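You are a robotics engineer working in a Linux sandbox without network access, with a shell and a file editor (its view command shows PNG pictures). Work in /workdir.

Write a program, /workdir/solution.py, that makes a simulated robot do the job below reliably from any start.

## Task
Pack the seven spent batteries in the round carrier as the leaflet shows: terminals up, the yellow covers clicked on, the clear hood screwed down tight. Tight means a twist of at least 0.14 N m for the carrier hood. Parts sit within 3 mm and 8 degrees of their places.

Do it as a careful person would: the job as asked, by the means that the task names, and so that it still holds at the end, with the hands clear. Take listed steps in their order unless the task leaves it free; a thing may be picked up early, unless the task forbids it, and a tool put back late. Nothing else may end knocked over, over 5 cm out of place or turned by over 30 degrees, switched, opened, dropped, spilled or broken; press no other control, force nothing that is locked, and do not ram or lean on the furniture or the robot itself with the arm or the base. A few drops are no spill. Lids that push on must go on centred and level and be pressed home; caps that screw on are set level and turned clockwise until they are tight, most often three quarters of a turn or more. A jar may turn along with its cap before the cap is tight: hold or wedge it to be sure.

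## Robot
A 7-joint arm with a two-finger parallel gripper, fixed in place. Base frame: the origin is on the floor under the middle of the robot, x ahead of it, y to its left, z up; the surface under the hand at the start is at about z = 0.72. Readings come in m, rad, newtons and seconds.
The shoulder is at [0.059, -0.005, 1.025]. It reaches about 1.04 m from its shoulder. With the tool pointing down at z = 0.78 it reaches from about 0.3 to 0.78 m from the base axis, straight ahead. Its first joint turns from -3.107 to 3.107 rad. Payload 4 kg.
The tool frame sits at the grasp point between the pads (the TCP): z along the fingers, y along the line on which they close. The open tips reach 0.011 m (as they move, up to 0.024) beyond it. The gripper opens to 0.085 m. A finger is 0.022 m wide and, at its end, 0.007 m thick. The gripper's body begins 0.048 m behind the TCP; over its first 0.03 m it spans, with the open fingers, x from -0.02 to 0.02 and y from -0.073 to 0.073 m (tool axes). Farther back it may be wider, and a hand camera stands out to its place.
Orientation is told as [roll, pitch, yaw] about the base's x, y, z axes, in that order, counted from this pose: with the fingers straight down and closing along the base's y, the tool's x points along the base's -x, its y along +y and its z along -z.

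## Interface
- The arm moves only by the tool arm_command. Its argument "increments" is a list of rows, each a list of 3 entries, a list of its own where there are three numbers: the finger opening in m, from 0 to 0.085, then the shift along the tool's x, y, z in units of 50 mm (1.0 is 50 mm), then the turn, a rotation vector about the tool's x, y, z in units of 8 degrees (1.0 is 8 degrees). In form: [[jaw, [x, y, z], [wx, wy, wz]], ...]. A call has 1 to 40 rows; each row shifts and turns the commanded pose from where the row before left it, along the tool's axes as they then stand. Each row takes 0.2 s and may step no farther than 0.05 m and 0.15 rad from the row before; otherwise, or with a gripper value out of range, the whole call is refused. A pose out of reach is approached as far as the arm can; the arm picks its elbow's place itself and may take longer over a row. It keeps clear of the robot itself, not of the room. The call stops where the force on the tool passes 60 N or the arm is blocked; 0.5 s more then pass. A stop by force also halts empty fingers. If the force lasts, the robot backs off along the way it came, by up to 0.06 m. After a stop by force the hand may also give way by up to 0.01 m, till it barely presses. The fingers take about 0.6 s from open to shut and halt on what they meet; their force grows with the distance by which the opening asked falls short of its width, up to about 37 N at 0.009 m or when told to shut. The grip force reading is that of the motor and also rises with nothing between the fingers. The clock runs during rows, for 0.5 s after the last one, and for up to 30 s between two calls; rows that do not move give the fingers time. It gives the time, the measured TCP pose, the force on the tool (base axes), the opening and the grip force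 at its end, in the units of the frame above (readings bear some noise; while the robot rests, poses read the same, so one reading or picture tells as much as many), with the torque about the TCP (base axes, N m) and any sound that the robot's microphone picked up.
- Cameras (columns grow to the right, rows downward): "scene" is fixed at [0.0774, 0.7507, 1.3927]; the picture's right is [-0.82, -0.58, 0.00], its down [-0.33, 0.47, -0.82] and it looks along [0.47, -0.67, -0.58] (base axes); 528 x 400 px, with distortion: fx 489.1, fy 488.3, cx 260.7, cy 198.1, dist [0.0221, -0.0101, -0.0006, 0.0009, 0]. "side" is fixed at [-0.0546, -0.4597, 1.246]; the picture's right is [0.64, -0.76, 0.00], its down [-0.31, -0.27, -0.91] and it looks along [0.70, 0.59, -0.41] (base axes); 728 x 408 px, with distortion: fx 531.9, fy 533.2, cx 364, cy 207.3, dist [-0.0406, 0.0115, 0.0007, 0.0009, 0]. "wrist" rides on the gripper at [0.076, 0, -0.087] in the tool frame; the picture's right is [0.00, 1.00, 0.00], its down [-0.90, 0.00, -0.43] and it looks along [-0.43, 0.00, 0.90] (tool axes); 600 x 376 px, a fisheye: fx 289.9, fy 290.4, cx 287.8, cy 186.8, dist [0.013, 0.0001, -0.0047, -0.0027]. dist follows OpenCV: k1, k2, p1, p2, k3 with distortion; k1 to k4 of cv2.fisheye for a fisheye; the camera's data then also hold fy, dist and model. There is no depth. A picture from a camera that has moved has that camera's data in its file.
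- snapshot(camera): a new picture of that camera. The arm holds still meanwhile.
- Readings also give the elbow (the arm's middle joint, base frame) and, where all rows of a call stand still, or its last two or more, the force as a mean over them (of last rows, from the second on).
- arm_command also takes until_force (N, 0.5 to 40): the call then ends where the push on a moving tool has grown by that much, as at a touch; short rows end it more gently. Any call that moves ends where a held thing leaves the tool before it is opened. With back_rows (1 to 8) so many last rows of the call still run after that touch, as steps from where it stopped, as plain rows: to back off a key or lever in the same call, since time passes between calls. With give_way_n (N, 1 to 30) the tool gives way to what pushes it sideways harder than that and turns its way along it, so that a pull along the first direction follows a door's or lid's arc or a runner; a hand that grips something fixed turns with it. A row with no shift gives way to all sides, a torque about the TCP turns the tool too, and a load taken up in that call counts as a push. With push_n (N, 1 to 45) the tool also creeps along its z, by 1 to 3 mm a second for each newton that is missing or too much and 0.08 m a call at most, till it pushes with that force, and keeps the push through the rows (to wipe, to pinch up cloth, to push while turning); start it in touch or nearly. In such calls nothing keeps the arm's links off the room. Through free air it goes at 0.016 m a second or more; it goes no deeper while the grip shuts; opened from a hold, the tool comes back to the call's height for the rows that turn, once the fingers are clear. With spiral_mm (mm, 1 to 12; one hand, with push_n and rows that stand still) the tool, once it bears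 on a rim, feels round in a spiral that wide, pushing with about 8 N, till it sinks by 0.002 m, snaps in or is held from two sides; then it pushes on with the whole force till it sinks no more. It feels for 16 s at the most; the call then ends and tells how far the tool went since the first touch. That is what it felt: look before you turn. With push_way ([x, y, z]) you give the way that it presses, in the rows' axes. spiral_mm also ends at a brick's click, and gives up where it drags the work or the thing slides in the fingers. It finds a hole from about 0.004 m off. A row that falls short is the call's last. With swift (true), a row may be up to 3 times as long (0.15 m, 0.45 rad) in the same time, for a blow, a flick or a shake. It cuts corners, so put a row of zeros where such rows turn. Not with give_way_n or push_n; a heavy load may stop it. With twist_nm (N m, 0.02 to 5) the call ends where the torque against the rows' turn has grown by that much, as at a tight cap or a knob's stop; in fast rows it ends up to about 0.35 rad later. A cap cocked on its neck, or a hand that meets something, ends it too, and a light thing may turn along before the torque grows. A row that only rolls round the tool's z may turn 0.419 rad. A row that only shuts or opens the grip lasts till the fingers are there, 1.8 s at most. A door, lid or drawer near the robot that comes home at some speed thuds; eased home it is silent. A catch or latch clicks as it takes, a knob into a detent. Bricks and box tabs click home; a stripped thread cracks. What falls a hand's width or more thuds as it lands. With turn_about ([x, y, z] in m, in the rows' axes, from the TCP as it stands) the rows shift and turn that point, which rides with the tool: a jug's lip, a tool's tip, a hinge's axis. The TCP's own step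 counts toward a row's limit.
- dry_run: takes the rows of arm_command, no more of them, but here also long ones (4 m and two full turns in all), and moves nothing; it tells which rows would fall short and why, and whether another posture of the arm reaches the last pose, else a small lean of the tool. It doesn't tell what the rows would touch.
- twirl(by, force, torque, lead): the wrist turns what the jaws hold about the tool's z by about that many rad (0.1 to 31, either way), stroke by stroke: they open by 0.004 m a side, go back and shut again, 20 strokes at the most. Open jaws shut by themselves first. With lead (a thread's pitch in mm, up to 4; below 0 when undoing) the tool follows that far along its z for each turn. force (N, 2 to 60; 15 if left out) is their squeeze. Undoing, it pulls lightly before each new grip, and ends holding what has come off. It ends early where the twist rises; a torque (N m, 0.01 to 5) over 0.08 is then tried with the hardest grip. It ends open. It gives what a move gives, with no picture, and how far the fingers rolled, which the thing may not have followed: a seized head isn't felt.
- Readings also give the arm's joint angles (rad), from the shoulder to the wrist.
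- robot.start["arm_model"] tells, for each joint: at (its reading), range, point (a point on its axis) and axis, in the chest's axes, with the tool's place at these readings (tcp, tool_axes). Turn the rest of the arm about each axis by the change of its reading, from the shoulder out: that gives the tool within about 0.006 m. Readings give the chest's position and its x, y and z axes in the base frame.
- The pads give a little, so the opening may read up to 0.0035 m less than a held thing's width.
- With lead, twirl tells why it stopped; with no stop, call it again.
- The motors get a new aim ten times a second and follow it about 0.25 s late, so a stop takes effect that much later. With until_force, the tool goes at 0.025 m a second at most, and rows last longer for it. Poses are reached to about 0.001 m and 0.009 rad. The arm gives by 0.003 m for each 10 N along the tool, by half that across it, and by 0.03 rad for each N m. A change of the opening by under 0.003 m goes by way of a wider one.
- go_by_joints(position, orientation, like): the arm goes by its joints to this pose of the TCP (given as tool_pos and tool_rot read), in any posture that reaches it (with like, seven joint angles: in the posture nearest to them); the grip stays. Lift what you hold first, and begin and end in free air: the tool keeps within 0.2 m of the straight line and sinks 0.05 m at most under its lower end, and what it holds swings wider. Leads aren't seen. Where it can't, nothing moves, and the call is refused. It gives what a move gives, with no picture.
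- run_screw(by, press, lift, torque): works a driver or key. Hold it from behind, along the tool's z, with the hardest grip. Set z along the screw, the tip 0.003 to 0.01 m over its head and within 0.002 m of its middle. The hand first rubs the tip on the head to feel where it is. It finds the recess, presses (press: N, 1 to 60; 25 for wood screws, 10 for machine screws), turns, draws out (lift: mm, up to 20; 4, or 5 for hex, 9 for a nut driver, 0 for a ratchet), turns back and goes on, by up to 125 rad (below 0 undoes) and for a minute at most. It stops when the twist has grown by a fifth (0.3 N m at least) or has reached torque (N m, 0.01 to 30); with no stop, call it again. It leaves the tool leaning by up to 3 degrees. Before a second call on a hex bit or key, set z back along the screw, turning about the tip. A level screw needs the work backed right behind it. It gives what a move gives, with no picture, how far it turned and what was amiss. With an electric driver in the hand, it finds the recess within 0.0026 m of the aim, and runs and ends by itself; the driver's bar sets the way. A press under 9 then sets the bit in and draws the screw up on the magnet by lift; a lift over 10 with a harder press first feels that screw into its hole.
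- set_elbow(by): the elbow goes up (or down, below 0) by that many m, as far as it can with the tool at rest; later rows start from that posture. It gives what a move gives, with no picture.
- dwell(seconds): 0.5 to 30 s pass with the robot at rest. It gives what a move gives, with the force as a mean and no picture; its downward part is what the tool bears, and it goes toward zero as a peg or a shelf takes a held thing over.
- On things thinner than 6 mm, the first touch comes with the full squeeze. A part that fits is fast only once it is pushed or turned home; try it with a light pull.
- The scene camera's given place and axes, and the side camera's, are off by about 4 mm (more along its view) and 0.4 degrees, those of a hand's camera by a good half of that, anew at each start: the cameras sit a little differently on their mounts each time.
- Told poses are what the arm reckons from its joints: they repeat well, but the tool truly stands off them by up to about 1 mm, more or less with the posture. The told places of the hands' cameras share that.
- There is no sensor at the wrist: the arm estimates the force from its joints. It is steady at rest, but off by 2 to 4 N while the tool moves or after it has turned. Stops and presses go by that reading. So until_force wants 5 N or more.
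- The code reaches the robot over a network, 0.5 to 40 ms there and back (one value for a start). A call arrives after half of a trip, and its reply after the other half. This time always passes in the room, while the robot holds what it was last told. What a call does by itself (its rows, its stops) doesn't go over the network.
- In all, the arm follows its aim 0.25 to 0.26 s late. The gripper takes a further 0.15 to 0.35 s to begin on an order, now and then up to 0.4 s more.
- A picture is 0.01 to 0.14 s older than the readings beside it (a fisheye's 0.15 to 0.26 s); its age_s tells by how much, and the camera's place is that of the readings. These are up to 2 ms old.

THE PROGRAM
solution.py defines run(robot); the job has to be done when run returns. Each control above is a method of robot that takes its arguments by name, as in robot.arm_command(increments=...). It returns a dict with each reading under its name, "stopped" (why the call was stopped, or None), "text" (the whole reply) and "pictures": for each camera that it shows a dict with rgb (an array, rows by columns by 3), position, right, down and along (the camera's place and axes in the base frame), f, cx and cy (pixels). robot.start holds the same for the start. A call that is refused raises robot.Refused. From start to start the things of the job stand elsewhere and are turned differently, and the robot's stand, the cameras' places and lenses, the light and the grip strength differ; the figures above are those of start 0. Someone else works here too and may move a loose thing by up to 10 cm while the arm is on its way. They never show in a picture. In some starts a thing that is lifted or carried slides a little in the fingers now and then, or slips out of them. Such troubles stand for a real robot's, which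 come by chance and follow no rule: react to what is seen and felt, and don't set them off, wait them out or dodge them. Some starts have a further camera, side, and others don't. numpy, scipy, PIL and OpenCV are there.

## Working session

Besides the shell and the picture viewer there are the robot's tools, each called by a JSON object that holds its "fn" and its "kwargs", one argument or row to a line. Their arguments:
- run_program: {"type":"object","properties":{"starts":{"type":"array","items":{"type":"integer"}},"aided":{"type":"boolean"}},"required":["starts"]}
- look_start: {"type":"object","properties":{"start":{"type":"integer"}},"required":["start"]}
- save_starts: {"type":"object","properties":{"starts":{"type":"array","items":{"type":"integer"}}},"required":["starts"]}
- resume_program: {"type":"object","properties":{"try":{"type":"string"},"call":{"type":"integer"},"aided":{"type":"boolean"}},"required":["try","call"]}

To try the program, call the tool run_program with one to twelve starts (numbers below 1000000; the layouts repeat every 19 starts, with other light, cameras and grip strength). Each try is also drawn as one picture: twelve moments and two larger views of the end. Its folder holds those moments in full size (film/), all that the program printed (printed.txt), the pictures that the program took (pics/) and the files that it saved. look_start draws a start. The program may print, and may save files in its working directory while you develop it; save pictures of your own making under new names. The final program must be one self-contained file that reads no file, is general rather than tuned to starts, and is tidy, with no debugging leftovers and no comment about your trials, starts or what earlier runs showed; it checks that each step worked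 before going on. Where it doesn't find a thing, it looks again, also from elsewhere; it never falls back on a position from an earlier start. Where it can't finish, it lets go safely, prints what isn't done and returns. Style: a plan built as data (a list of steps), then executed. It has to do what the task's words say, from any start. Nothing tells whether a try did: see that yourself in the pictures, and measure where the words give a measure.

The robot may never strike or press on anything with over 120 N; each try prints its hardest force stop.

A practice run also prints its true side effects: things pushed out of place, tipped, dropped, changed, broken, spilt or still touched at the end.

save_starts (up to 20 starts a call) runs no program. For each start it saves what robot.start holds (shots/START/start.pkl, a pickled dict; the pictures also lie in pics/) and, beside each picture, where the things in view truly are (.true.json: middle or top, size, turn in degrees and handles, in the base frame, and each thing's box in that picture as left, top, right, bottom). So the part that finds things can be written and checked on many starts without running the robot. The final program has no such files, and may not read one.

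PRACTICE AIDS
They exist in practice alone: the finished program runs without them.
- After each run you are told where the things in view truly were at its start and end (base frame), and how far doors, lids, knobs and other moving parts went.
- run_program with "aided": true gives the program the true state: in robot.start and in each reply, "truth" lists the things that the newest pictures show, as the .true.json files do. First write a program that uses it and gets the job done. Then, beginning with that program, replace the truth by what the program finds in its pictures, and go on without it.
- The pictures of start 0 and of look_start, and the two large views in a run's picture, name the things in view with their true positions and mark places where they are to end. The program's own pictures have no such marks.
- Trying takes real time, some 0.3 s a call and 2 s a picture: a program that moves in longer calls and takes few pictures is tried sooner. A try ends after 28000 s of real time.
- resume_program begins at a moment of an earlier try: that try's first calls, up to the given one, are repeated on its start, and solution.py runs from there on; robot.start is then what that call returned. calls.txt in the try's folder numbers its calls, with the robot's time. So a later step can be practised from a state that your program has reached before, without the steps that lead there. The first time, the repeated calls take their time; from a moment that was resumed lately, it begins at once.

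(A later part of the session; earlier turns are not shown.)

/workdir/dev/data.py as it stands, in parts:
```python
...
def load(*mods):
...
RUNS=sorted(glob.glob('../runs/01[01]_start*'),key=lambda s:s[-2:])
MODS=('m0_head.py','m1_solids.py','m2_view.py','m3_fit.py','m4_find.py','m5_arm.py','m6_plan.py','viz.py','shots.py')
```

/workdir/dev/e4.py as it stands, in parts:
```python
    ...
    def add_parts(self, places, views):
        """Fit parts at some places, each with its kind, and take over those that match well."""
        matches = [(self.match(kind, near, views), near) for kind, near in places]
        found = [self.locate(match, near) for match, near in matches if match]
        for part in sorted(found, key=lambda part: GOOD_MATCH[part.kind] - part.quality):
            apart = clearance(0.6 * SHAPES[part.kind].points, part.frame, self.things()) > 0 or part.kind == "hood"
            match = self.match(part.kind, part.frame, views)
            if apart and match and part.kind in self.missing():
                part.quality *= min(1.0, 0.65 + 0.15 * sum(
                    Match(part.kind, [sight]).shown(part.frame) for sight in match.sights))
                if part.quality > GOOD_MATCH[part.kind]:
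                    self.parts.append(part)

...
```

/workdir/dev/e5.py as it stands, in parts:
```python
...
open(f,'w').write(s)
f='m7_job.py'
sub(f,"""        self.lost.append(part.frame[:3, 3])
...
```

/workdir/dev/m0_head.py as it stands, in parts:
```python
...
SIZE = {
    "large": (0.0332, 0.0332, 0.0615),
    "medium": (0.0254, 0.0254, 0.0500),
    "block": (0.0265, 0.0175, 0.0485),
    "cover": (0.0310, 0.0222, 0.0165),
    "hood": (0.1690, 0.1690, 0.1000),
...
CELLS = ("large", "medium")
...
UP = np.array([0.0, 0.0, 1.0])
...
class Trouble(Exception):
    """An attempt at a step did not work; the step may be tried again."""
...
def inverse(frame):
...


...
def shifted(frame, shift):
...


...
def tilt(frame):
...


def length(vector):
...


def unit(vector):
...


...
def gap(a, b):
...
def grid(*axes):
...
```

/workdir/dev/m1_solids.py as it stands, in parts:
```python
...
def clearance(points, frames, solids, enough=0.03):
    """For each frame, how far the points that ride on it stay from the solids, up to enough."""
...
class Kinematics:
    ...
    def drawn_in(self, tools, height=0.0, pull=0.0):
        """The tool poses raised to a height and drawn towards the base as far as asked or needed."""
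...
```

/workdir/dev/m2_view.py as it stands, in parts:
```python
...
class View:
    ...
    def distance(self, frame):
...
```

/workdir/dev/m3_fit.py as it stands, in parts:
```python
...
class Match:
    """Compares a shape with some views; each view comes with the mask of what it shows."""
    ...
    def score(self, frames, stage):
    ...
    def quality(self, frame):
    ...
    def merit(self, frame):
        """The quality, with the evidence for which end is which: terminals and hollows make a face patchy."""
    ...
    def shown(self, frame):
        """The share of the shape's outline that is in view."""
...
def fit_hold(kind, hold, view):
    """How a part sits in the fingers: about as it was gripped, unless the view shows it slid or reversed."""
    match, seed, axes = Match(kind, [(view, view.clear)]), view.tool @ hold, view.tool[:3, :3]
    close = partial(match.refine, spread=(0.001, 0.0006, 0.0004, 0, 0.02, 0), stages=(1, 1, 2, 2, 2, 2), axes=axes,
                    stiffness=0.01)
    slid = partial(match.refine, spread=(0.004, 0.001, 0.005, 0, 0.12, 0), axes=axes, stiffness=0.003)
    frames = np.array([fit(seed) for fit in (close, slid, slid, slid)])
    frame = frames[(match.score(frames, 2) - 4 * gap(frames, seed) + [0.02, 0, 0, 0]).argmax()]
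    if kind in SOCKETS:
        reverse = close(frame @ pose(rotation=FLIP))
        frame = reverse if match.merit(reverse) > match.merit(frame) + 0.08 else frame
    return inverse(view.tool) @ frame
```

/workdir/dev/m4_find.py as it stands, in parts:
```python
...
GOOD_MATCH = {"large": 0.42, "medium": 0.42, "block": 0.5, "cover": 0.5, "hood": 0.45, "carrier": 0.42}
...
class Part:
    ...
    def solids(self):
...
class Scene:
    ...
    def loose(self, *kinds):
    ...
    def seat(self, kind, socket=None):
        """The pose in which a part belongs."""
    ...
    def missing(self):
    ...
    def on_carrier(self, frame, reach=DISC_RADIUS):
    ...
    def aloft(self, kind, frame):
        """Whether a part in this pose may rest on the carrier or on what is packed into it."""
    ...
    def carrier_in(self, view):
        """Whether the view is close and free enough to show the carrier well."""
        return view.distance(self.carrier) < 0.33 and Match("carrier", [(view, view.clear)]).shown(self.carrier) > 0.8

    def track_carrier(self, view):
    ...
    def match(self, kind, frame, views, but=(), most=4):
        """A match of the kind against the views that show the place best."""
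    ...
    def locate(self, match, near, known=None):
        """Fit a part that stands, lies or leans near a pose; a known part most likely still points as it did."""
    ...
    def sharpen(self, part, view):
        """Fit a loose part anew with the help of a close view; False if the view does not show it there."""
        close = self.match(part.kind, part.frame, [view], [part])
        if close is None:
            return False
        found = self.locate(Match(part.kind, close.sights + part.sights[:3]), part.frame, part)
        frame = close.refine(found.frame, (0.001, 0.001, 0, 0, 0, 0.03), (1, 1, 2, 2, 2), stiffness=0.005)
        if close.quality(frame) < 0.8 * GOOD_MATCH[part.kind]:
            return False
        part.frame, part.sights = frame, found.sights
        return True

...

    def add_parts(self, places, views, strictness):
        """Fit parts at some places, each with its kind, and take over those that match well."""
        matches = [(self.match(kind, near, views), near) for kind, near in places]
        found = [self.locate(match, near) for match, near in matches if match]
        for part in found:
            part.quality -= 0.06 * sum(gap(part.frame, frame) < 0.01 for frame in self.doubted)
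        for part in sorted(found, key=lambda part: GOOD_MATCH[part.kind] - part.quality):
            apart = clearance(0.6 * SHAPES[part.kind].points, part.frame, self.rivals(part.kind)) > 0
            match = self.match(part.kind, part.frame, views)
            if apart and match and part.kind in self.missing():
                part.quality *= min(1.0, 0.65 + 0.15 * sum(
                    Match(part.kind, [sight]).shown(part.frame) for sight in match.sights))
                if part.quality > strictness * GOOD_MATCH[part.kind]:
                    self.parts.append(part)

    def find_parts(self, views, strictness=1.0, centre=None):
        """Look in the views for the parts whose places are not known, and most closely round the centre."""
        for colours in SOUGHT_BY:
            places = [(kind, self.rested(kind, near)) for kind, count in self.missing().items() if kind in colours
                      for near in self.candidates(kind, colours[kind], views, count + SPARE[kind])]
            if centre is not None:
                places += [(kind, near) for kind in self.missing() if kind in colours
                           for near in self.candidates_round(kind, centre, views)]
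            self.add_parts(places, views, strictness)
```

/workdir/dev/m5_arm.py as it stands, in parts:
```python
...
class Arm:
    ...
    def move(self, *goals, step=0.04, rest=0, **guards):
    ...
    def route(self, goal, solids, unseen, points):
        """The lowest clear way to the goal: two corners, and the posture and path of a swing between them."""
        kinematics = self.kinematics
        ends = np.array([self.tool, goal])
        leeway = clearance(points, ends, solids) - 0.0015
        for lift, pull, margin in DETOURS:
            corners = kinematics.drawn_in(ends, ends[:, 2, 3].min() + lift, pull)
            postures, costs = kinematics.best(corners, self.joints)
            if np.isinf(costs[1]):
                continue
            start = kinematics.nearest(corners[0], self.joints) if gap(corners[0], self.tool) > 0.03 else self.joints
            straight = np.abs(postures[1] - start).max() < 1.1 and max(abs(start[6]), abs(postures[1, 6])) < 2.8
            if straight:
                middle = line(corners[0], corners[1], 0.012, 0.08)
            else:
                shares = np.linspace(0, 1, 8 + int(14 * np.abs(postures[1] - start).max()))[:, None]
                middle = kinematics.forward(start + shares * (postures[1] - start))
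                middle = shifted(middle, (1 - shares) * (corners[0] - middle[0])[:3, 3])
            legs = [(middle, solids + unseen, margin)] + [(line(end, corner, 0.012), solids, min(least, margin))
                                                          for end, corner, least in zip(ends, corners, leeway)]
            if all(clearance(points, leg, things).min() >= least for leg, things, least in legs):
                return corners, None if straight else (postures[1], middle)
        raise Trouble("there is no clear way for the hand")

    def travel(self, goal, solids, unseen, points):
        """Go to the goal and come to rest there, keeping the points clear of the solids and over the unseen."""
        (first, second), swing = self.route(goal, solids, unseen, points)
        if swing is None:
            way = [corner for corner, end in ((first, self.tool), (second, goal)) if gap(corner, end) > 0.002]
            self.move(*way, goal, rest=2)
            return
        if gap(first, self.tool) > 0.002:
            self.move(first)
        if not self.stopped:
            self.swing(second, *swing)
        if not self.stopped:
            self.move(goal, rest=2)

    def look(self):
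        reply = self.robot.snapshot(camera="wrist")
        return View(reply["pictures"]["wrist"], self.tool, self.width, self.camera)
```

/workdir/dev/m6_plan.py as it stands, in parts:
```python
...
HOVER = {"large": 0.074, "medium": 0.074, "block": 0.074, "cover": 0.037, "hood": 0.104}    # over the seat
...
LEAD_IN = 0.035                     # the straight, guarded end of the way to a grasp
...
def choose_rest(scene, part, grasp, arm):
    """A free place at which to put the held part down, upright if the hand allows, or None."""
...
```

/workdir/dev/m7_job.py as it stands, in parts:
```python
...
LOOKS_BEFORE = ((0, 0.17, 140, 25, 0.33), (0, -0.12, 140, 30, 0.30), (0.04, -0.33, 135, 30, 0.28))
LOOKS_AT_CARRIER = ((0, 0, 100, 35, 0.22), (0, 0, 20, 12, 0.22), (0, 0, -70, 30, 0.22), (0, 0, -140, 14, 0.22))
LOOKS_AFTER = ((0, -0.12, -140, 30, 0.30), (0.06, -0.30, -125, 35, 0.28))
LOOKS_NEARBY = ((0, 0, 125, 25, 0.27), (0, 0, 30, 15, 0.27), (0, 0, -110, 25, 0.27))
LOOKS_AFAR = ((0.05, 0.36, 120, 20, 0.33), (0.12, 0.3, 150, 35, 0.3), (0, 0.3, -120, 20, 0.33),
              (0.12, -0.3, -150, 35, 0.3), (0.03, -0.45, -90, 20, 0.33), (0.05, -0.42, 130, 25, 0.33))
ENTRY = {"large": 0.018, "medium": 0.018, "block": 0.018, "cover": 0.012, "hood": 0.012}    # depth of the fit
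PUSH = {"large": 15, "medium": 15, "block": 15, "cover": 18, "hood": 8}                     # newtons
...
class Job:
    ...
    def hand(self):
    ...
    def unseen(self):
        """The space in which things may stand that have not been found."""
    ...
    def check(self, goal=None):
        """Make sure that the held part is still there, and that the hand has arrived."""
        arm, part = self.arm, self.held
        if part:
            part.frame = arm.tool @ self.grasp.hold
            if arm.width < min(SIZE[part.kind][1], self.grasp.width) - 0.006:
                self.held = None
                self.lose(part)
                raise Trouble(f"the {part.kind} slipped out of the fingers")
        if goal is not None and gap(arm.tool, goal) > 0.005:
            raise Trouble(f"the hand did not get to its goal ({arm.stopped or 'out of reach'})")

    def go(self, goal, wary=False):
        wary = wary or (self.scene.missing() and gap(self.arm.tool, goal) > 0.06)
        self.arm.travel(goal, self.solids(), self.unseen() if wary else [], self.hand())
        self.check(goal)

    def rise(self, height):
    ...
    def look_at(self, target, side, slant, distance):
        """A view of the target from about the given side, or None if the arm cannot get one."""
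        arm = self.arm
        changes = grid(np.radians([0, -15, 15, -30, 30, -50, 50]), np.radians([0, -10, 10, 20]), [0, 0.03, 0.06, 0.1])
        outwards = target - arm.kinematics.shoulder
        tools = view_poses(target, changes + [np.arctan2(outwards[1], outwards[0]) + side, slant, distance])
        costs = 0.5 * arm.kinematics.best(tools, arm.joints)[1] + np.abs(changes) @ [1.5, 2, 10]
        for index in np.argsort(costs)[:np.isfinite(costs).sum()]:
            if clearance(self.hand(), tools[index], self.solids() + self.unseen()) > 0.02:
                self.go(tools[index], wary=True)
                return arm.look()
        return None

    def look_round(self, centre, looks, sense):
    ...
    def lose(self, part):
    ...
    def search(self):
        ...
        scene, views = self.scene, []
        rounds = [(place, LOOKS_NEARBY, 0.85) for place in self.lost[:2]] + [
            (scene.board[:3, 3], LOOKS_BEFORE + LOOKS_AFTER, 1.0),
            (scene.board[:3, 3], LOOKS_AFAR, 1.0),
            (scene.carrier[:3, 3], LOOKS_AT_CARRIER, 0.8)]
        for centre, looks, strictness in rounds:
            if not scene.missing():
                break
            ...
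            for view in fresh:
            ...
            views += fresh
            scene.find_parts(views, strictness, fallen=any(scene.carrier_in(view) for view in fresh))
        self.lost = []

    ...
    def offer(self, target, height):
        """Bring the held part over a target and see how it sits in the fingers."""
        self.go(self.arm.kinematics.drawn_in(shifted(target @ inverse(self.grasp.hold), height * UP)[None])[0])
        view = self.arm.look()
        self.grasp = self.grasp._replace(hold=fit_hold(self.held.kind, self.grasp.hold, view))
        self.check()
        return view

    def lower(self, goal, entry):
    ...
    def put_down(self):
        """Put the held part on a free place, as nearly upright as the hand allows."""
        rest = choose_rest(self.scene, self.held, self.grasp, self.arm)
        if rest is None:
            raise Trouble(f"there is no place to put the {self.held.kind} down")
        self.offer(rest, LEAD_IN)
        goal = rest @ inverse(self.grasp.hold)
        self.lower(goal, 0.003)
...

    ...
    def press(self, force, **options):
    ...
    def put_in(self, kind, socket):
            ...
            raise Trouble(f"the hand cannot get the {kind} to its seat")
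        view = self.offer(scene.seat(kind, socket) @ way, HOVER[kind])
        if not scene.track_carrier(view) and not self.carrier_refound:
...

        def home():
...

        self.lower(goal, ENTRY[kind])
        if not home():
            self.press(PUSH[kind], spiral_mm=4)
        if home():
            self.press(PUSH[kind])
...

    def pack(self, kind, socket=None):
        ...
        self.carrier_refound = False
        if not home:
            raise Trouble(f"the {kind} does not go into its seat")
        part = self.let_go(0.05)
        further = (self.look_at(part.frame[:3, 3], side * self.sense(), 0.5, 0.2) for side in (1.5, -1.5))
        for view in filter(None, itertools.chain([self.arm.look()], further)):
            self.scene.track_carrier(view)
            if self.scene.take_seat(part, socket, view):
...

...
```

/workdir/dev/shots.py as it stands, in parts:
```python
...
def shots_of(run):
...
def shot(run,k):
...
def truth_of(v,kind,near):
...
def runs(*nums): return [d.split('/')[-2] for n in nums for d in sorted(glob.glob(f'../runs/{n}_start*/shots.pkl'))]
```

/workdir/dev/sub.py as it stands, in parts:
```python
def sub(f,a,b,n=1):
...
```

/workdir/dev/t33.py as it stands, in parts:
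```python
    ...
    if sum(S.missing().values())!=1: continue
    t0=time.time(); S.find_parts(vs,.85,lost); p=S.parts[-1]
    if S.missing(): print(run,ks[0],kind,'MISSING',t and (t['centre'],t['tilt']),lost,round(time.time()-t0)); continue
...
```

```bash
cd /workdir/dev; export OMP_NUM_THREADS=1 OPENBLAS_NUM_THREADS=1; cat > e7.py <<'E'
from sub import sub
f='m4_find.py'
sub(f,'''        """Whether the view is close and free enough to show the carrier well."""
        return view.distance(self.carrier) < 0.33 and Match("carrier", [(view, view.clear)]).shown(self.carrier) > 0.8
''','''        """Whether the view is close and free enough to show the carrier well, with no hood fallen over it."""
        if "hood" in self.missing() or any(self.aloft("hood", hood.frame) for hood in self.loose("hood")):
            return False
        return view.distance(self.carrier) < 0.33 and Match("carrier", [(view, view.clear)]).shown(self.carrier) > 0.8
''')
sub(f,'''        if close.quality(frame) < 0.8 * GOOD_MATCH[part.kind]:
            return False
        part.frame, part.sights = frame, found.sights
''','''        surprising = gap(frame, part.frame) > 0.007 or frame[:3, 2] @ part.frame[:3, 2] < 0.9
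        if close.quality(frame) < 0.8 * GOOD_MATCH[part.kind] or (surprising and not part.sights):
            return False
        part.frame, part.sights = frame, found.sights
''')
sub(f,'''        """Fit a loose part anew with the help of a close view; False if the view does not show it there."""''',
'''        """Fit a loose part anew with the help of a close view; False if it is not there or one view is not enough."""''')
sub(f,'''    def add_parts(self, places, views, strictness):
        """Fit parts at some places, each with its kind, and take over those that match well."""
        matches = [(self.match(kind, near, views), near) for kind, near in places]
        found = [self.locate(match, near) for match, near in matches if match]
        for part in found:
            part.quality -= 0.06 * sum(gap(part.frame, frame) < 0.01 for frame in self.doubted)
''','''    def add_parts(self, places, views, centre, leniency):
        """Fit parts at some places, each with its kind, and take over those that match well."""
        matches = [(self.match(kind, near, views), near) for kind, near in places]
        found = [self.locate(match, near) for match, near in matches if match]
        for part in found:
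            expected = centre is not None and length((part.frame[:3, 3] - centre)[:2]) < 0.12
            doubts = sum(gap(part.frame, frame) < 0.01 for frame in self.doubted)
            part.quality += max(leniency, 0.1 * (expected and not self.on_carrier(part.frame))) - 0.04 * doubts
''')
sub(f,"if part.quality > strictness * GOOD_MATCH[part.kind]:","if part.quality > GOOD_MATCH[part.kind]:")
sub(f,"def find_parts(self, views, strictness=1.0, centre=None):","def find_parts(self, views, centre=None, leniency=0.0):")
sub(f,"self.add_parts(places, views, strictness)","self.add_parts(places, views, centre, leniency)")

f='m3_fit.py'
sub(f,'''    frame = frames[(match.score(frames, 2) - 4 * gap(frames, seed) + [0.02, 0, 0, 0]).argmax()]
''','''    end_on = (kind in CELLS) & (np.abs((frames[:, :3, 2] * unit((view.told - frames)[:, :3, 3])).sum(1)) > 0.96)
    doubts = 4 * gap(frames, seed) + (0.02 + 0.2 * end_on) * [0, 1, 1, 1]      # a disc alone matches too easily
    frame = frames[(match.score(frames, 2) - doubts).argmax()]
''')
sub(f,"match.merit(frame) + 0.08 else","match.merit(frame) + 0.05 else")

f='m7_job.py'
sub(f,"LOOKS_NEARBY = ((0, 0, 125, 25, 0.27), (0, 0, 30, 15, 0.27), (0, 0, -110, 25, 0.27))","LOOKS_NEARBY = ((0, 0, 125, 35, 0.27), (0, 0, 30, 18, 0.27), (0, 0, -110, 35, 0.27))")
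sub(f,'''            part.frame = arm.tool @ self.grasp.hold
            if arm.width < min(SIZE[part.kind][1], self.grasp.width) - 0.006:
                self.held = None
                self.lose(part)
''','''            before, part.frame = part.frame, arm.tool @ self.grasp.hold
            if arm.width < min(SIZE[part.kind][1], self.grasp.width) - 0.006:
                self.held = None
                if gap(before, part.frame) > 0.12:
                    self.lost.append((before + part.frame)[:3, 3] / 2)
                self.lose(part)
''')
sub(f,'''        rounds = [(place, LOOKS_NEARBY, 0.85) for place in self.lost[:2]] + [
            (scene.board[:3, 3], LOOKS_BEFORE + LOOKS_AFTER, 1.0),
            (scene.board[:3, 3], LOOKS_AFAR, 1.0),
            (scene.carrier[:3, 3], LOOKS_AT_CARRIER, 0.8)]
        for centre, looks, strictness in rounds:
''','''        rounds = [(place, LOOKS_NEARBY, 0.0) for place in self.lost[:2]] + [
            (scene.carrier[:3, 3], LOOKS_BEFORE + LOOKS_AFTER, 0.0),
            (scene.board[:3, 3], LOOKS_AFAR, 0.0),
            (scene.carrier[:3, 3], LOOKS_AT_CARRIER, 0.08)]
        self.lost = []
        for centre, looks, leniency in rounds:
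''')
sub(f,"scene.find_parts(views, strictness, fallen=any(scene.carrier_in(view) for view in fresh))","scene.find_parts(views, centre, leniency)")
sub(f,'''        self.arm.travel(goal, self.solids(), self.unseen() if wary else [], self.hand())
        self.check(goal)
''','''        if not self.arm.travel(goal, self.solids(), self.unseen() if wary else [], self.hand()):
            self.back_away()
            raise Trouble("there is no clear way for the hand")
        self.check(goal)

    def back_away(self):
        """Move the hand some way in the direction in which it has the most room."""
        tool = self.arm.tool
        ways = unit(grid((-1, 0, 1), (-1, 0, 1), (0.3, 1, 3)) - tool[:3, 2])
        paths = shifted(tool, ways[:, None] * np.linspace(0.01, 0.07, 7)[:, None])
        room = clearance(self.hand(), paths, self.solids(), 0.01).sum(1) + 0.002 * ways[:, 2]
        self.arm.move(self.arm.kinematics.drawn_in(paths[room.argmax(), -1:])[0], step=0.005, rest=1, until_force=8)
        self.check()
''')
sub(f,'''        rest = choose_rest(self.scene, self.held, self.grasp, self.arm)
        if rest is None:
            raise Trouble(f"there is no place to put the {self.held.kind} down")
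        self.offer(rest, LEAD_IN)
''','''        for _ in range(3):
            rest = choose_rest(self.scene, self.held, self.grasp, self.arm)
            if rest is None:
                raise Trouble(f"there is no place to put the {self.held.kind} down")
            if self.offer(rest, LEAD_IN)[1]:
                break
''')
sub(f,'''        """Bring the held part over a target and see how it sits in the fingers."""
        self.go(self.arm.kinematics.drawn_in(shifted(target @ inverse(self.grasp.hold), height * UP)[None])[0])
        view = self.arm.look()
        self.grasp = self.grasp._replace(hold=fit_hold(self.held.kind, self.grasp.hold, view))
        self.check()
        return view
''','''        """Bring the held part over a target and look at it; gives the view, and whether it sits as it did."""
        hold = self.grasp.hold
        self.go(self.arm.kinematics.drawn_in(shifted(target @ inverse(hold), height * UP)[None])[0])
        view = self.arm.look()
        self.grasp = self.grasp._replace(hold=fit_hold(self.held.kind, hold, view))
        self.check()
        return view, hold[:3, 2] @ self.grasp.hold[:3, 2] > np.cos(0.2)
''')
sub(f,"view = self.offer(scene.seat(kind, socket) @ way, HOVER[kind])","view, _ = self.offer(scene.seat(kind, socket) @ way, HOVER[kind])")
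sub(f,'''        if not home():
            self.press(PUSH[kind], spiral_mm=4)
''','''        if not home() and (arm.tool - goal)[2, 3] < ENTRY[kind] + 0.012:
            self.press(PUSH[kind], spiral_mm=4)
''')
sub(f,'''        if not home:
            raise Trouble(f"the {kind} does not go into its seat")
''','''        if not home:
            self.lost.append(self.held.frame[:3, 3])
            for other in set(self.scene.loose(kind)) - {self.held}:     # one of them may truly lie in the way
                self.scene.parts.remove(other)
            raise Trouble(f"the {kind} does not go into its seat")
''')
f='m5_arm.py'
sub(f,'''        """The lowest clear way to the goal: two corners, and the posture and path of a swing between them."""''',
'''        """The lowest clear way to the goal, if any: two corners, and the posture and path of a swing between them."""''')
sub(f,'''        raise Trouble("there is no clear way for the hand")
''','''        return None
''')
sub(f,'''        """Go to the goal and come to rest there, keeping the points clear of the solids and over the unseen."""
        (first, second), swing = self.route(goal, solids, unseen, points)
''','''        """Go to the goal, keeping the points clear of the solids and over the unseen; False if there is no way."""
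        route = self.route(goal, solids, unseen, points)
        if route is None:
            return False
        (first, second), swing = route
''')
sub(f,'''            self.move(*way, goal, rest=2)
            return
''','''            self.move(*way, goal, rest=2)
            return True
''')
sub(f,'''            self.move(goal, rest=2)

''','''            self.move(goal, rest=2)
        return True

''')
sub('stress.py',"return v","return v")
E
python e7.py; sed -i 's/S.find_parts(vs,.85,lost)/S.find_parts(vs,lost)/' t33.py; cat > t35.py <<'E'
from data import *
load(*MODS)
n=0;bad=[]
for run in runs('014','015','016')[int(sys.argv[1])::2]:
    for k,s in enumerate(shots_of(run),1):
        if s['held'] and s['by']=='offer':
            kind,hold=s['held']; v=shot(run,k); cen=lambda f:f[:3,3]-.041*(kind=='hood')*f[:3,2]
            t=truth_of(v,kind,cen(v.tool@hold))
            if t is None or np.linalg.norm(t['centre']-cen(v.tool@hold))>.04: continue
            f=v.tool@fit_hold(kind,hold,v); e=np.linalg.norm(t['centre']-cen(f))*1000; n+=1
            if e>3.5 or abs(np.degrees(tilt(f))-t['tilt'])>7: print(run,k,kind,round(e,1),round(np.degrees(tilt(f))),t['tilt'],'was',round(np.linalg.norm(t['centre']-cen(v.tool@hold))*1000),round(np.degrees(tilt(v.tool@hold))))
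print(n)
E
python t35.py 0 > o0 2>&1 & python t35.py 1 > o1 2>&1; wait; sort o0 o1
```

```text
014_start45 16 large 8.1 13 18 was 4 0
015_start73 34 medium 3.9 14 15 was 3 0
016_start0 21 large 4.8 4 1 was 4 0
016_start1 50 block 5.3 8 17 was 6 0
016_start68 16 large 12.4 89 64 was 9 90
016_start68 37 medium 6.9 11 175 was 12 0
016_start68 39 medium 6.2 2 179 was 4 0
152
174
```

```bash
cd /workdir/dev; ls; wc -l m*.py; cat mk.sh
```

```text
am.py
base.py
brief.sh
cal.pkl
cases.py
collect.py
data.py
dbg.py
drops.py
e1.py
e2.py
e2h.py
e3.py
e4.py
e5.py
e6.py
e7.py
fitc.py
found.pkl
holds.pkl
m0_head.py
m1_solids.py
m2_view.py
m3_fit.py
m4_find.bak
m4_find.py
m5_arm.py
m6_plan.py
m7_job.bak
m7_job.py
mk.sh
o0
o1
prom0.pkl
prom1.pkl
shots.py
stress.py
sub.py
t1.py
t10.py
t11.py
t12.py
t13.py
t14.py
t15.py
t16.py
t17.py
t18.py
t19.py
t2.py
t20.py
t21.py
t22.py
t23.py
t24.py
t25.out
t25.py
t26.py
t27.py
t28.py
t29.py
t3.py
t30.py
t31.py
t32.py
t33.py
t34.py
t35.py
t4.py
t5.py
t6.py
t7.py
t8.py
t9.py
viz.py
  142 m0_head.py
  196 m1_solids.py
  106 m2_view.py
  299 m3_fit.py
  365 m4_find.py
  126 m5_arm.py
  128 m6_plan.py
  471 m7_job.py
 1833 total
#!/bin/bash
cd /workdir/dev; cat m0_head.py m1_solids.py m2_view.py m3_fit.py m4_find.py m5_arm.py m6_plan.py m7_job.py "$@" > ../solution.py; python3 -c "import ast;ast.parse(open('../solution.py').read())"; cd ..; python3 -B -c "import os;os.chdir('/tmp');exec(open('/workdir/solution.py').read())"
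```

```bash
cd /workdir/dev; cat m0_head.py m1_solids.py
```

```text
"""Pack the battery carrier as its leaflet shows and screw the hood down.

Everything is found with the hand camera by fitting models of the parts to its pictures.
The job is the list of steps that make_plan() builds; Job.execute() works through it.
Poses are 4 x 4 matrices in the base frame; lengths are in metres, angles in radians.
"""
import itertools
from collections import namedtuple
from dataclasses import dataclass, field
from functools import cached_property, lru_cache, partial

import cv2
import numpy as np
from scipy.optimize import least_squares
from scipy.spatial.transform import Rotation

# ---------------------------------------------------------------- the kit's measures

BENCH_Z = 0.72                      # the told height of the bench; refined by looking
BOARD = (0.21, 0.61, 0.009)         # the board's x points at the leaflet
LEAFLET_FOOT, LEAFLET_BACK = 0.118, 0.31
LEAFLET_HALF_WIDTH, LEAFLET_LENGTH, LEAFLET_LEAN = 0.214, 0.30, np.radians(28)
BENCH_FRONT, WORK_AREA_Y = -0.17, (-0.54, 0.46)

SOCKETS = ("large", "block", "medium", "block", "large", "block", "medium")
SOCKET_RING, DISC_RADIUS = 0.057, 0.088
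FLOOR_Z, RIM_Z, POST_Z = 0.010, 0.028, 0.100    # over the carrier's underside
SOCKET_INNER = {"large": (0.0170,), "medium": (0.0132,), "block": (0.01375, 0.00925)}
SOCKET_WALL = 0.0032

# A part's frame lies in its middle (the hood's: in its knob), z towards its terminals or closed side.
SIZE = {
    "large": (0.0332, 0.0332, 0.0615),
    "medium": (0.0254, 0.0254, 0.0500),
    "block": (0.0265, 0.0175, 0.0485),
    "cover": (0.0310, 0.0222, 0.0165),
    "hood": (0.1690, 0.1690, 0.1000),
}
CELLS = ("large", "medium")
ROUND = CELLS + ("hood",)
COVER_TOP = 0.0045                  # a clicked cover's top over the block battery's terminals
KNOB_FLATS, KNOB_HEIGHT = 0.0333, 0.018
HOOD_DROP = SIZE["hood"][2] - KNOB_HEIGHT / 2   # from the knob's middle down to the hood's rim
HOOD_WALL = 0.073
THREAD_PITCH, THREAD_TRAVEL = 0.00125, 0.005
TIGHT = 0.14                        # N m

UP = np.array([0.0, 0.0, 1.0])
OPEN, SHUT = 0.085, 0.0


class Trouble(Exception):
    """An attempt at a step did not work; the step may be tried again."""


# ---------------------------------------------------------------- poses


def turn(vector):
    return Rotation.from_rotvec(vector).as_matrix()


def turn_vector(matrix):
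    return Rotation.from_matrix(matrix).as_rotvec()


def pose(position=(0, 0, 0), rotation=np.eye(3)):
    """Build one pose or a stack of them."""
    position, rotation = np.asarray(position, float), np.asarray(rotation, float)
    out = np.zeros(np.broadcast_shapes(position.shape[:-1], rotation.shape[:-2]) + (4, 4))
    out[..., :3, :3], out[..., :3, 3], out[..., 3, 3] = rotation, position, 1.0
    return out


def spin(axis, angle):
    """Rotation matrices about the axis with the given index."""
    angle = np.asarray(angle, float)
    i, j = (axis + 1) % 3, (axis + 2) % 3
    out = np.zeros(angle.shape + (3, 3))
    out[..., axis, axis] = 1.0
    out[..., i, i] = out[..., j, j] = np.cos(angle)
    out[..., j, i], out[..., i, j] = np.sin(angle), -np.sin(angle)
    return out


def inverse(frame):
    rotation = np.swapaxes(frame[..., :3, :3], -1, -2)
    return pose(-(rotation @ frame[..., :3, 3:])[..., 0], rotation)


def apply(frame, points):
    """Points (n, 3), given in a frame or in each of a stack of frames, in the base frame."""
    return np.asarray(points) @ np.swapaxes(frame[..., :3, :3], -1, -2) + frame[..., None, :3, 3]


def shifted(frame, shift):
    return pose(frame[..., :3, 3] + shift, frame[..., :3, :3])


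def backed_off(tool, distance):
    return shifted(tool, -np.asarray(distance)[..., None] * tool[..., :3, 2])


def turned(frame, angle):
    """The frame turned about its own z."""
    return frame @ pose(rotation=spin(2, angle))


def heading(frame):
    return np.arctan2(frame[..., 1, 0], frame[..., 0, 0])


def tilt(frame):
    return np.arccos(np.clip(frame[..., 2, 2], -1, 1))


def length(vector):
    return np.sqrt(np.einsum("...i,...i", vector, vector))


def unit(vector):
    return vector / (length(vector)[..., None] + 1e-12)


def wrap(angle):
    return (angle + np.pi) % (2 * np.pi) - np.pi


def gap(a, b):
    return length(a[..., :3, 3] - b[..., :3, 3])


def grid(*axes):
    return np.array(list(itertools.product(*axes)), float)


FLIP = spin(0, np.pi)               # turns an upright frame into a tool that points down


def pointing_down(camera_heading, pitch=0.0):
    """Tool axes with the hand camera on the given side; a negative pitch lowers the camera."""
    return spin(2, camera_heading) @ FLIP @ spin(1, pitch)


# ---------------------------------------------------------------- solids and the hand


class Solid:
    """A box, or a cylinder about z, given by the pose of its middle and its full size."""

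    def __init__(self, frame, size, round_=False):
        self.frame, self.half, self.round = frame, np.asarray(size, float) / 2, round_

    def distance(self, points):
        local = np.abs((points - self.frame[:3, 3]) @ self.frame[:3, :3])
        over = local - self.half
        if self.round:
            over = np.stack([np.hypot(local[..., 0], local[..., 1]) - self.half[0], over[..., 2]], -1)
        return np.linalg.norm(np.maximum(over, 0), axis=-1) + np.minimum(over.max(-1), 0)

    def surface(self, spacing):
        axes = [np.linspace(-h, h, int(np.ceil(2 * h / spacing)) + 1) for h in self.half]
        points = grid(*axes)
        points = points[(np.abs(points) > self.half - 1e-9).any(1)]
        if self.round:
            radius = np.linalg.norm(points[:, :2], axis=1, keepdims=True) + 1e-12
            points[:, :2] *= np.abs(points[:, :2]).max(1, keepdims=True) / radius
        return apply(self.frame, points)

    @cached_property
    def outline(self):
        return self.surface(self.half.max() / 2)


def box(x, y, z, round_=False, frame=np.eye(4)):
    """The solid that spans the given ranges of a frame."""
    spans = np.array([x, y, z], float)
    return Solid(frame @ pose(spans.mean(1)), np.abs(spans[:, 1] - spans[:, 0]), round_)


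def tip_reach(opening):
    """How far the finger tips stand beyond the TCP; the fingers swing on links as they close."""
    return np.sqrt(0.0575 ** 2 - (opening / 2 - 0.0057) ** 2) - 0.033


def finger_solids(opening):
    tip, inner = tip_reach(opening), opening / 2
    sections = [
        (0.011, (inner, inner + 0.0075), (tip - 0.030, tip)),
        (0.0135, (inner, inner + 0.014), (tip - 0.042, tip - 0.030)),
        (0.0195, (inner + 0.001, inner + 0.031), (tip - 0.060, tip - 0.042)),
        (0.0195, (0.005, max(inner + 0.031, 0.063)), (-0.095, tip - 0.060)),
    ]
    return [box((-half, half), side * np.array(y), z) for half, y, z in sections for side in (1, -1)]


HAND_BODY = [
    box((-0.038, 0.038), (-0.043, 0.043), (-0.15, -0.070)),
    box((-0.047, 0.047), (-0.047, 0.047), (-0.35, -0.15), round_=True),
    box((0.040, 0.085), (-0.047, 0.047), (-0.185, -0.145)),
    Solid(pose((0.083, 0, -0.100), spin(1, -0.445)), (0.034, 0.034, 0.032)),
]
HAND_BODY_POINTS = np.vstack([solid.surface(0.016) for solid in HAND_BODY])


@lru_cache(None)
def hand_points(opening):
    """Points on the hand's surface, in the tool frame."""
    solids = finger_solids(opening)
    return np.vstack([s.surface(0.006) for s in solids[:4]] + [s.surface(0.013) for s in solids[4:]]
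                     + [HAND_BODY_POINTS])


def clearance(points, frames, solids, enough=0.03):
    """For each frame, how far the points that ride on it stay from the solids, up to enough."""
    cloud = apply(frames, points).astype(np.float32)
    nearest = np.full(cloud.shape[:-1], enough, np.float32)
    for solid in solids:
        extent = np.abs(solid.frame[:3, :3]) @ solid.half + enough
        near = cloud[..., 2] < solid.frame[2, 3] + extent[2]
        for axis in (0, 1):
            near &= np.abs(cloud[..., axis] - solid.frame[axis, 3]) < extent[axis]
        if near.any():
            nearest[near] = np.minimum(nearest[near], solid.distance(cloud[near]))
    return nearest.min(-1)


def part_solids(kind, frame):
    if kind != "hood":
        return [Solid(frame, SIZE[kind], kind in ROUND)]
    radius = SIZE[kind][0] / 2
    return [box((-radius, radius), (-radius, radius), (-HOOD_DROP, -KNOB_HEIGHT / 2), True, frame),
            Solid(frame, (KNOB_FLATS, KNOB_FLATS, KNOB_HEIGHT), True)]


def socket_frame(index):
    """A socket's floor in the carrier's frame, with x pointing outwards."""
    rotation = spin(2, 2 * np.pi * index / len(SOCKETS))
    return pose(rotation[:, 0] * SOCKET_RING + FLOOR_Z * UP, rotation)


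def carrier_solids(frame):
    solids = [box((-DISC_RADIUS, DISC_RADIUS), (-DISC_RADIUS, DISC_RADIUS), (0, FLOOR_Z), True, frame),
              box((-0.005, 0.005), (-0.005, 0.005), (0, POST_Z), True, frame)]
    for index, kind in enumerate(SOCKETS):
        x, y = SOCKET_INNER[kind][0] + SOCKET_WALL, SOCKET_INNER[kind][-1] + SOCKET_WALL
        solids.append(box((-x, x), (-y, y), (0, RIM_Z - FLOOR_Z), kind in ROUND, frame @ socket_frame(index)))
    return solids


def leaflet_solid(board):
    sheet = board @ pose((LEAFLET_FOOT, 0, -BOARD[2]), spin(1, LEAFLET_LEAN))
    return box((0, 0.02), (-LEAFLET_HALF_WIDTH, LEAFLET_HALF_WIDTH), (0, LEAFLET_LENGTH), frame=sheet)


def ground_solids(board):
    """The bench and the board; board is the middle of its top."""
    x, y, thickness = BOARD[0] / 2, BOARD[1] / 2, BOARD[2]
    return [box((BENCH_FRONT, 1), (-2, 2), (-0.1, -thickness), frame=board),
            box((-x, x), (-y, y), (-0.1, 0), frame=board)]


def backdrop_solids(board):
    """The leaflet and all that stands behind it."""
    return [leaflet_solid(board), box((LEAFLET_BACK, 1), (-2, 2), (-0.1, 0.28), frame=board)]


# ---------------------------------------------------------------- the arm's postures


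class Kinematics:
    """The arm as ball joint, elbow and ball joint: close enough to choose postures and paths."""

    SWIVELS = np.radians([0, -12, 12, -25, 25, -40, 40])

    def __init__(self, start):
        model = start["arm_model"]
        points = np.array(model["point"] + [model["tcp"]]) + start["chest position"]
        self.shoulder = np.array([points[0, 0], points[0, 1], points[1, 2]])
        self.links = np.linalg.norm(np.diff(points[1::2], axis=0), axis=1)
        self.low, self.high = np.array(model["range"]).T

    def forward(self, q):
        upper = spin(2, q[..., 0]) @ spin(1, q[..., 1])
        fore = upper @ spin(2, -q[..., 2]) @ spin(1, q[..., 3])
        hand = fore @ spin(2, -q[..., 4]) @ spin(1, q[..., 5]) @ spin(2, np.pi - q[..., 6])
        position = self.shoulder + sum(length * link[..., 2] for length, link in zip(self.links, (upper, fore, hand)))
        return pose(position, hand)

    def postures(self, tools):
        """All postures (n, k, 7) for n tool poses, and how awkward each is (inf: it is none)."""
        a, b, c = self.links
        axis = (tools[:, :3, 3] - c * tools[:, :3, 2] - self.shoulder)[:, None]
        span = np.linalg.norm(axis, axis=-1, keepdims=True)
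        axis = axis / span
        side = unit(np.cross(UP, axis))
        out = np.cross(axis, side) * np.cos(self.SWIVELS)[:, None] + side * np.sin(self.SWIVELS)[:, None]
        lift = np.arccos(np.clip((a * a + span ** 2 - b * b) / (2 * a * span), -1, 1))
        upper = axis * np.cos(lift) + out * np.sin(lift)
        fore = unit(axis * span - a * upper)
        ahead = np.where((upper * axis)[..., :2].sum(-1) < 0, -1.0, 1.0)
        q1 = np.arctan2(ahead * upper[..., 1], ahead * upper[..., 0])
        q2 = ahead * np.arccos(upper[..., 2])
        frame = spin(2, q1) @ spin(1, q2)
        fore = np.einsum("...ji,...j->...i", frame, fore)
        q3, q4 = -np.arctan2(fore[..., 1], fore[..., 0]), np.arccos(np.clip(fore[..., 2], -1, 1))
        frame = frame @ spin(2, -q3) @ spin(1, q4)
        wrist = np.swapaxes(frame, -1, -2) @ tools[:, None, :3, :3] @ spin(2, np.pi)
        q5 = -np.arctan2(wrist[..., 1, 2], wrist[..., 0, 2])
        q6 = np.arccos(np.clip(wrist[..., 2, 2], -1, 1))
        q7 = -np.arctan2(wrist[..., 2, 1], -wrist[..., 2, 0])
        q = np.concatenate([np.stack([q1, q2, q3, q4, q5, q6, q7], -1),
                            np.stack([q1, q2, q3, q4, wrap(q5 + np.pi), -q6, wrap(q7 + np.pi)], -1)], 1)
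        room = np.minimum(q - self.low, self.high - q)
        awkward = (np.tile(np.abs(self.SWIVELS), 2) + 0.3 * np.abs(q[..., 2]) + 0.5 * np.abs(q[..., 4])
                   + 3 * np.maximum(0.45 - room, 0).sum(-1) + 2 * np.maximum(0.3 - np.abs(q[..., 5]), 0))
        return q, np.where((room.min(-1) > 0.12) & (span[..., 0] < a + b - 0.007), awkward, np.inf)

    def best(self, tools, near=None):
        """The handiest posture for each tool pose and its cost, with the way from near counted."""
        q, cost = self.postures(tools)
        if near is not None:
            cost = cost + 0.3 * np.abs(q - near).max(-1)
        choice = np.arange(len(q)), cost.argmin(1)
        return q[choice], cost[choice]

    def nearest(self, tool, near):
        q = self.postures(tool[None])[0][0]
        return q[np.abs(q - near).sum(-1).argmin()]

    def drawn_in(self, tools, height=0.0, pull=0.0):
        """The tool poses raised to a height and drawn towards the base as far as asked or needed."""
        tools = shifted(tools, np.maximum(height - tools[:, 2, 3], 0)[:, None] * UP)
        wrist = tools[:, :3, 3] - self.links[2] * tools[:, :3, 2] - self.shoulder
        radius = np.linalg.norm(wrist[:, :2], axis=1)
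        reach = np.sqrt(np.maximum((self.links[:2].sum() - 0.0075) ** 2 - wrist[:, 2] ** 2, 0.01))
        excess = np.maximum(radius - np.minimum(reach, radius.max() - pull), 0)
        return shifted(tools, -(excess / radius)[:, None] * wrist * [1, 1, 0])
```

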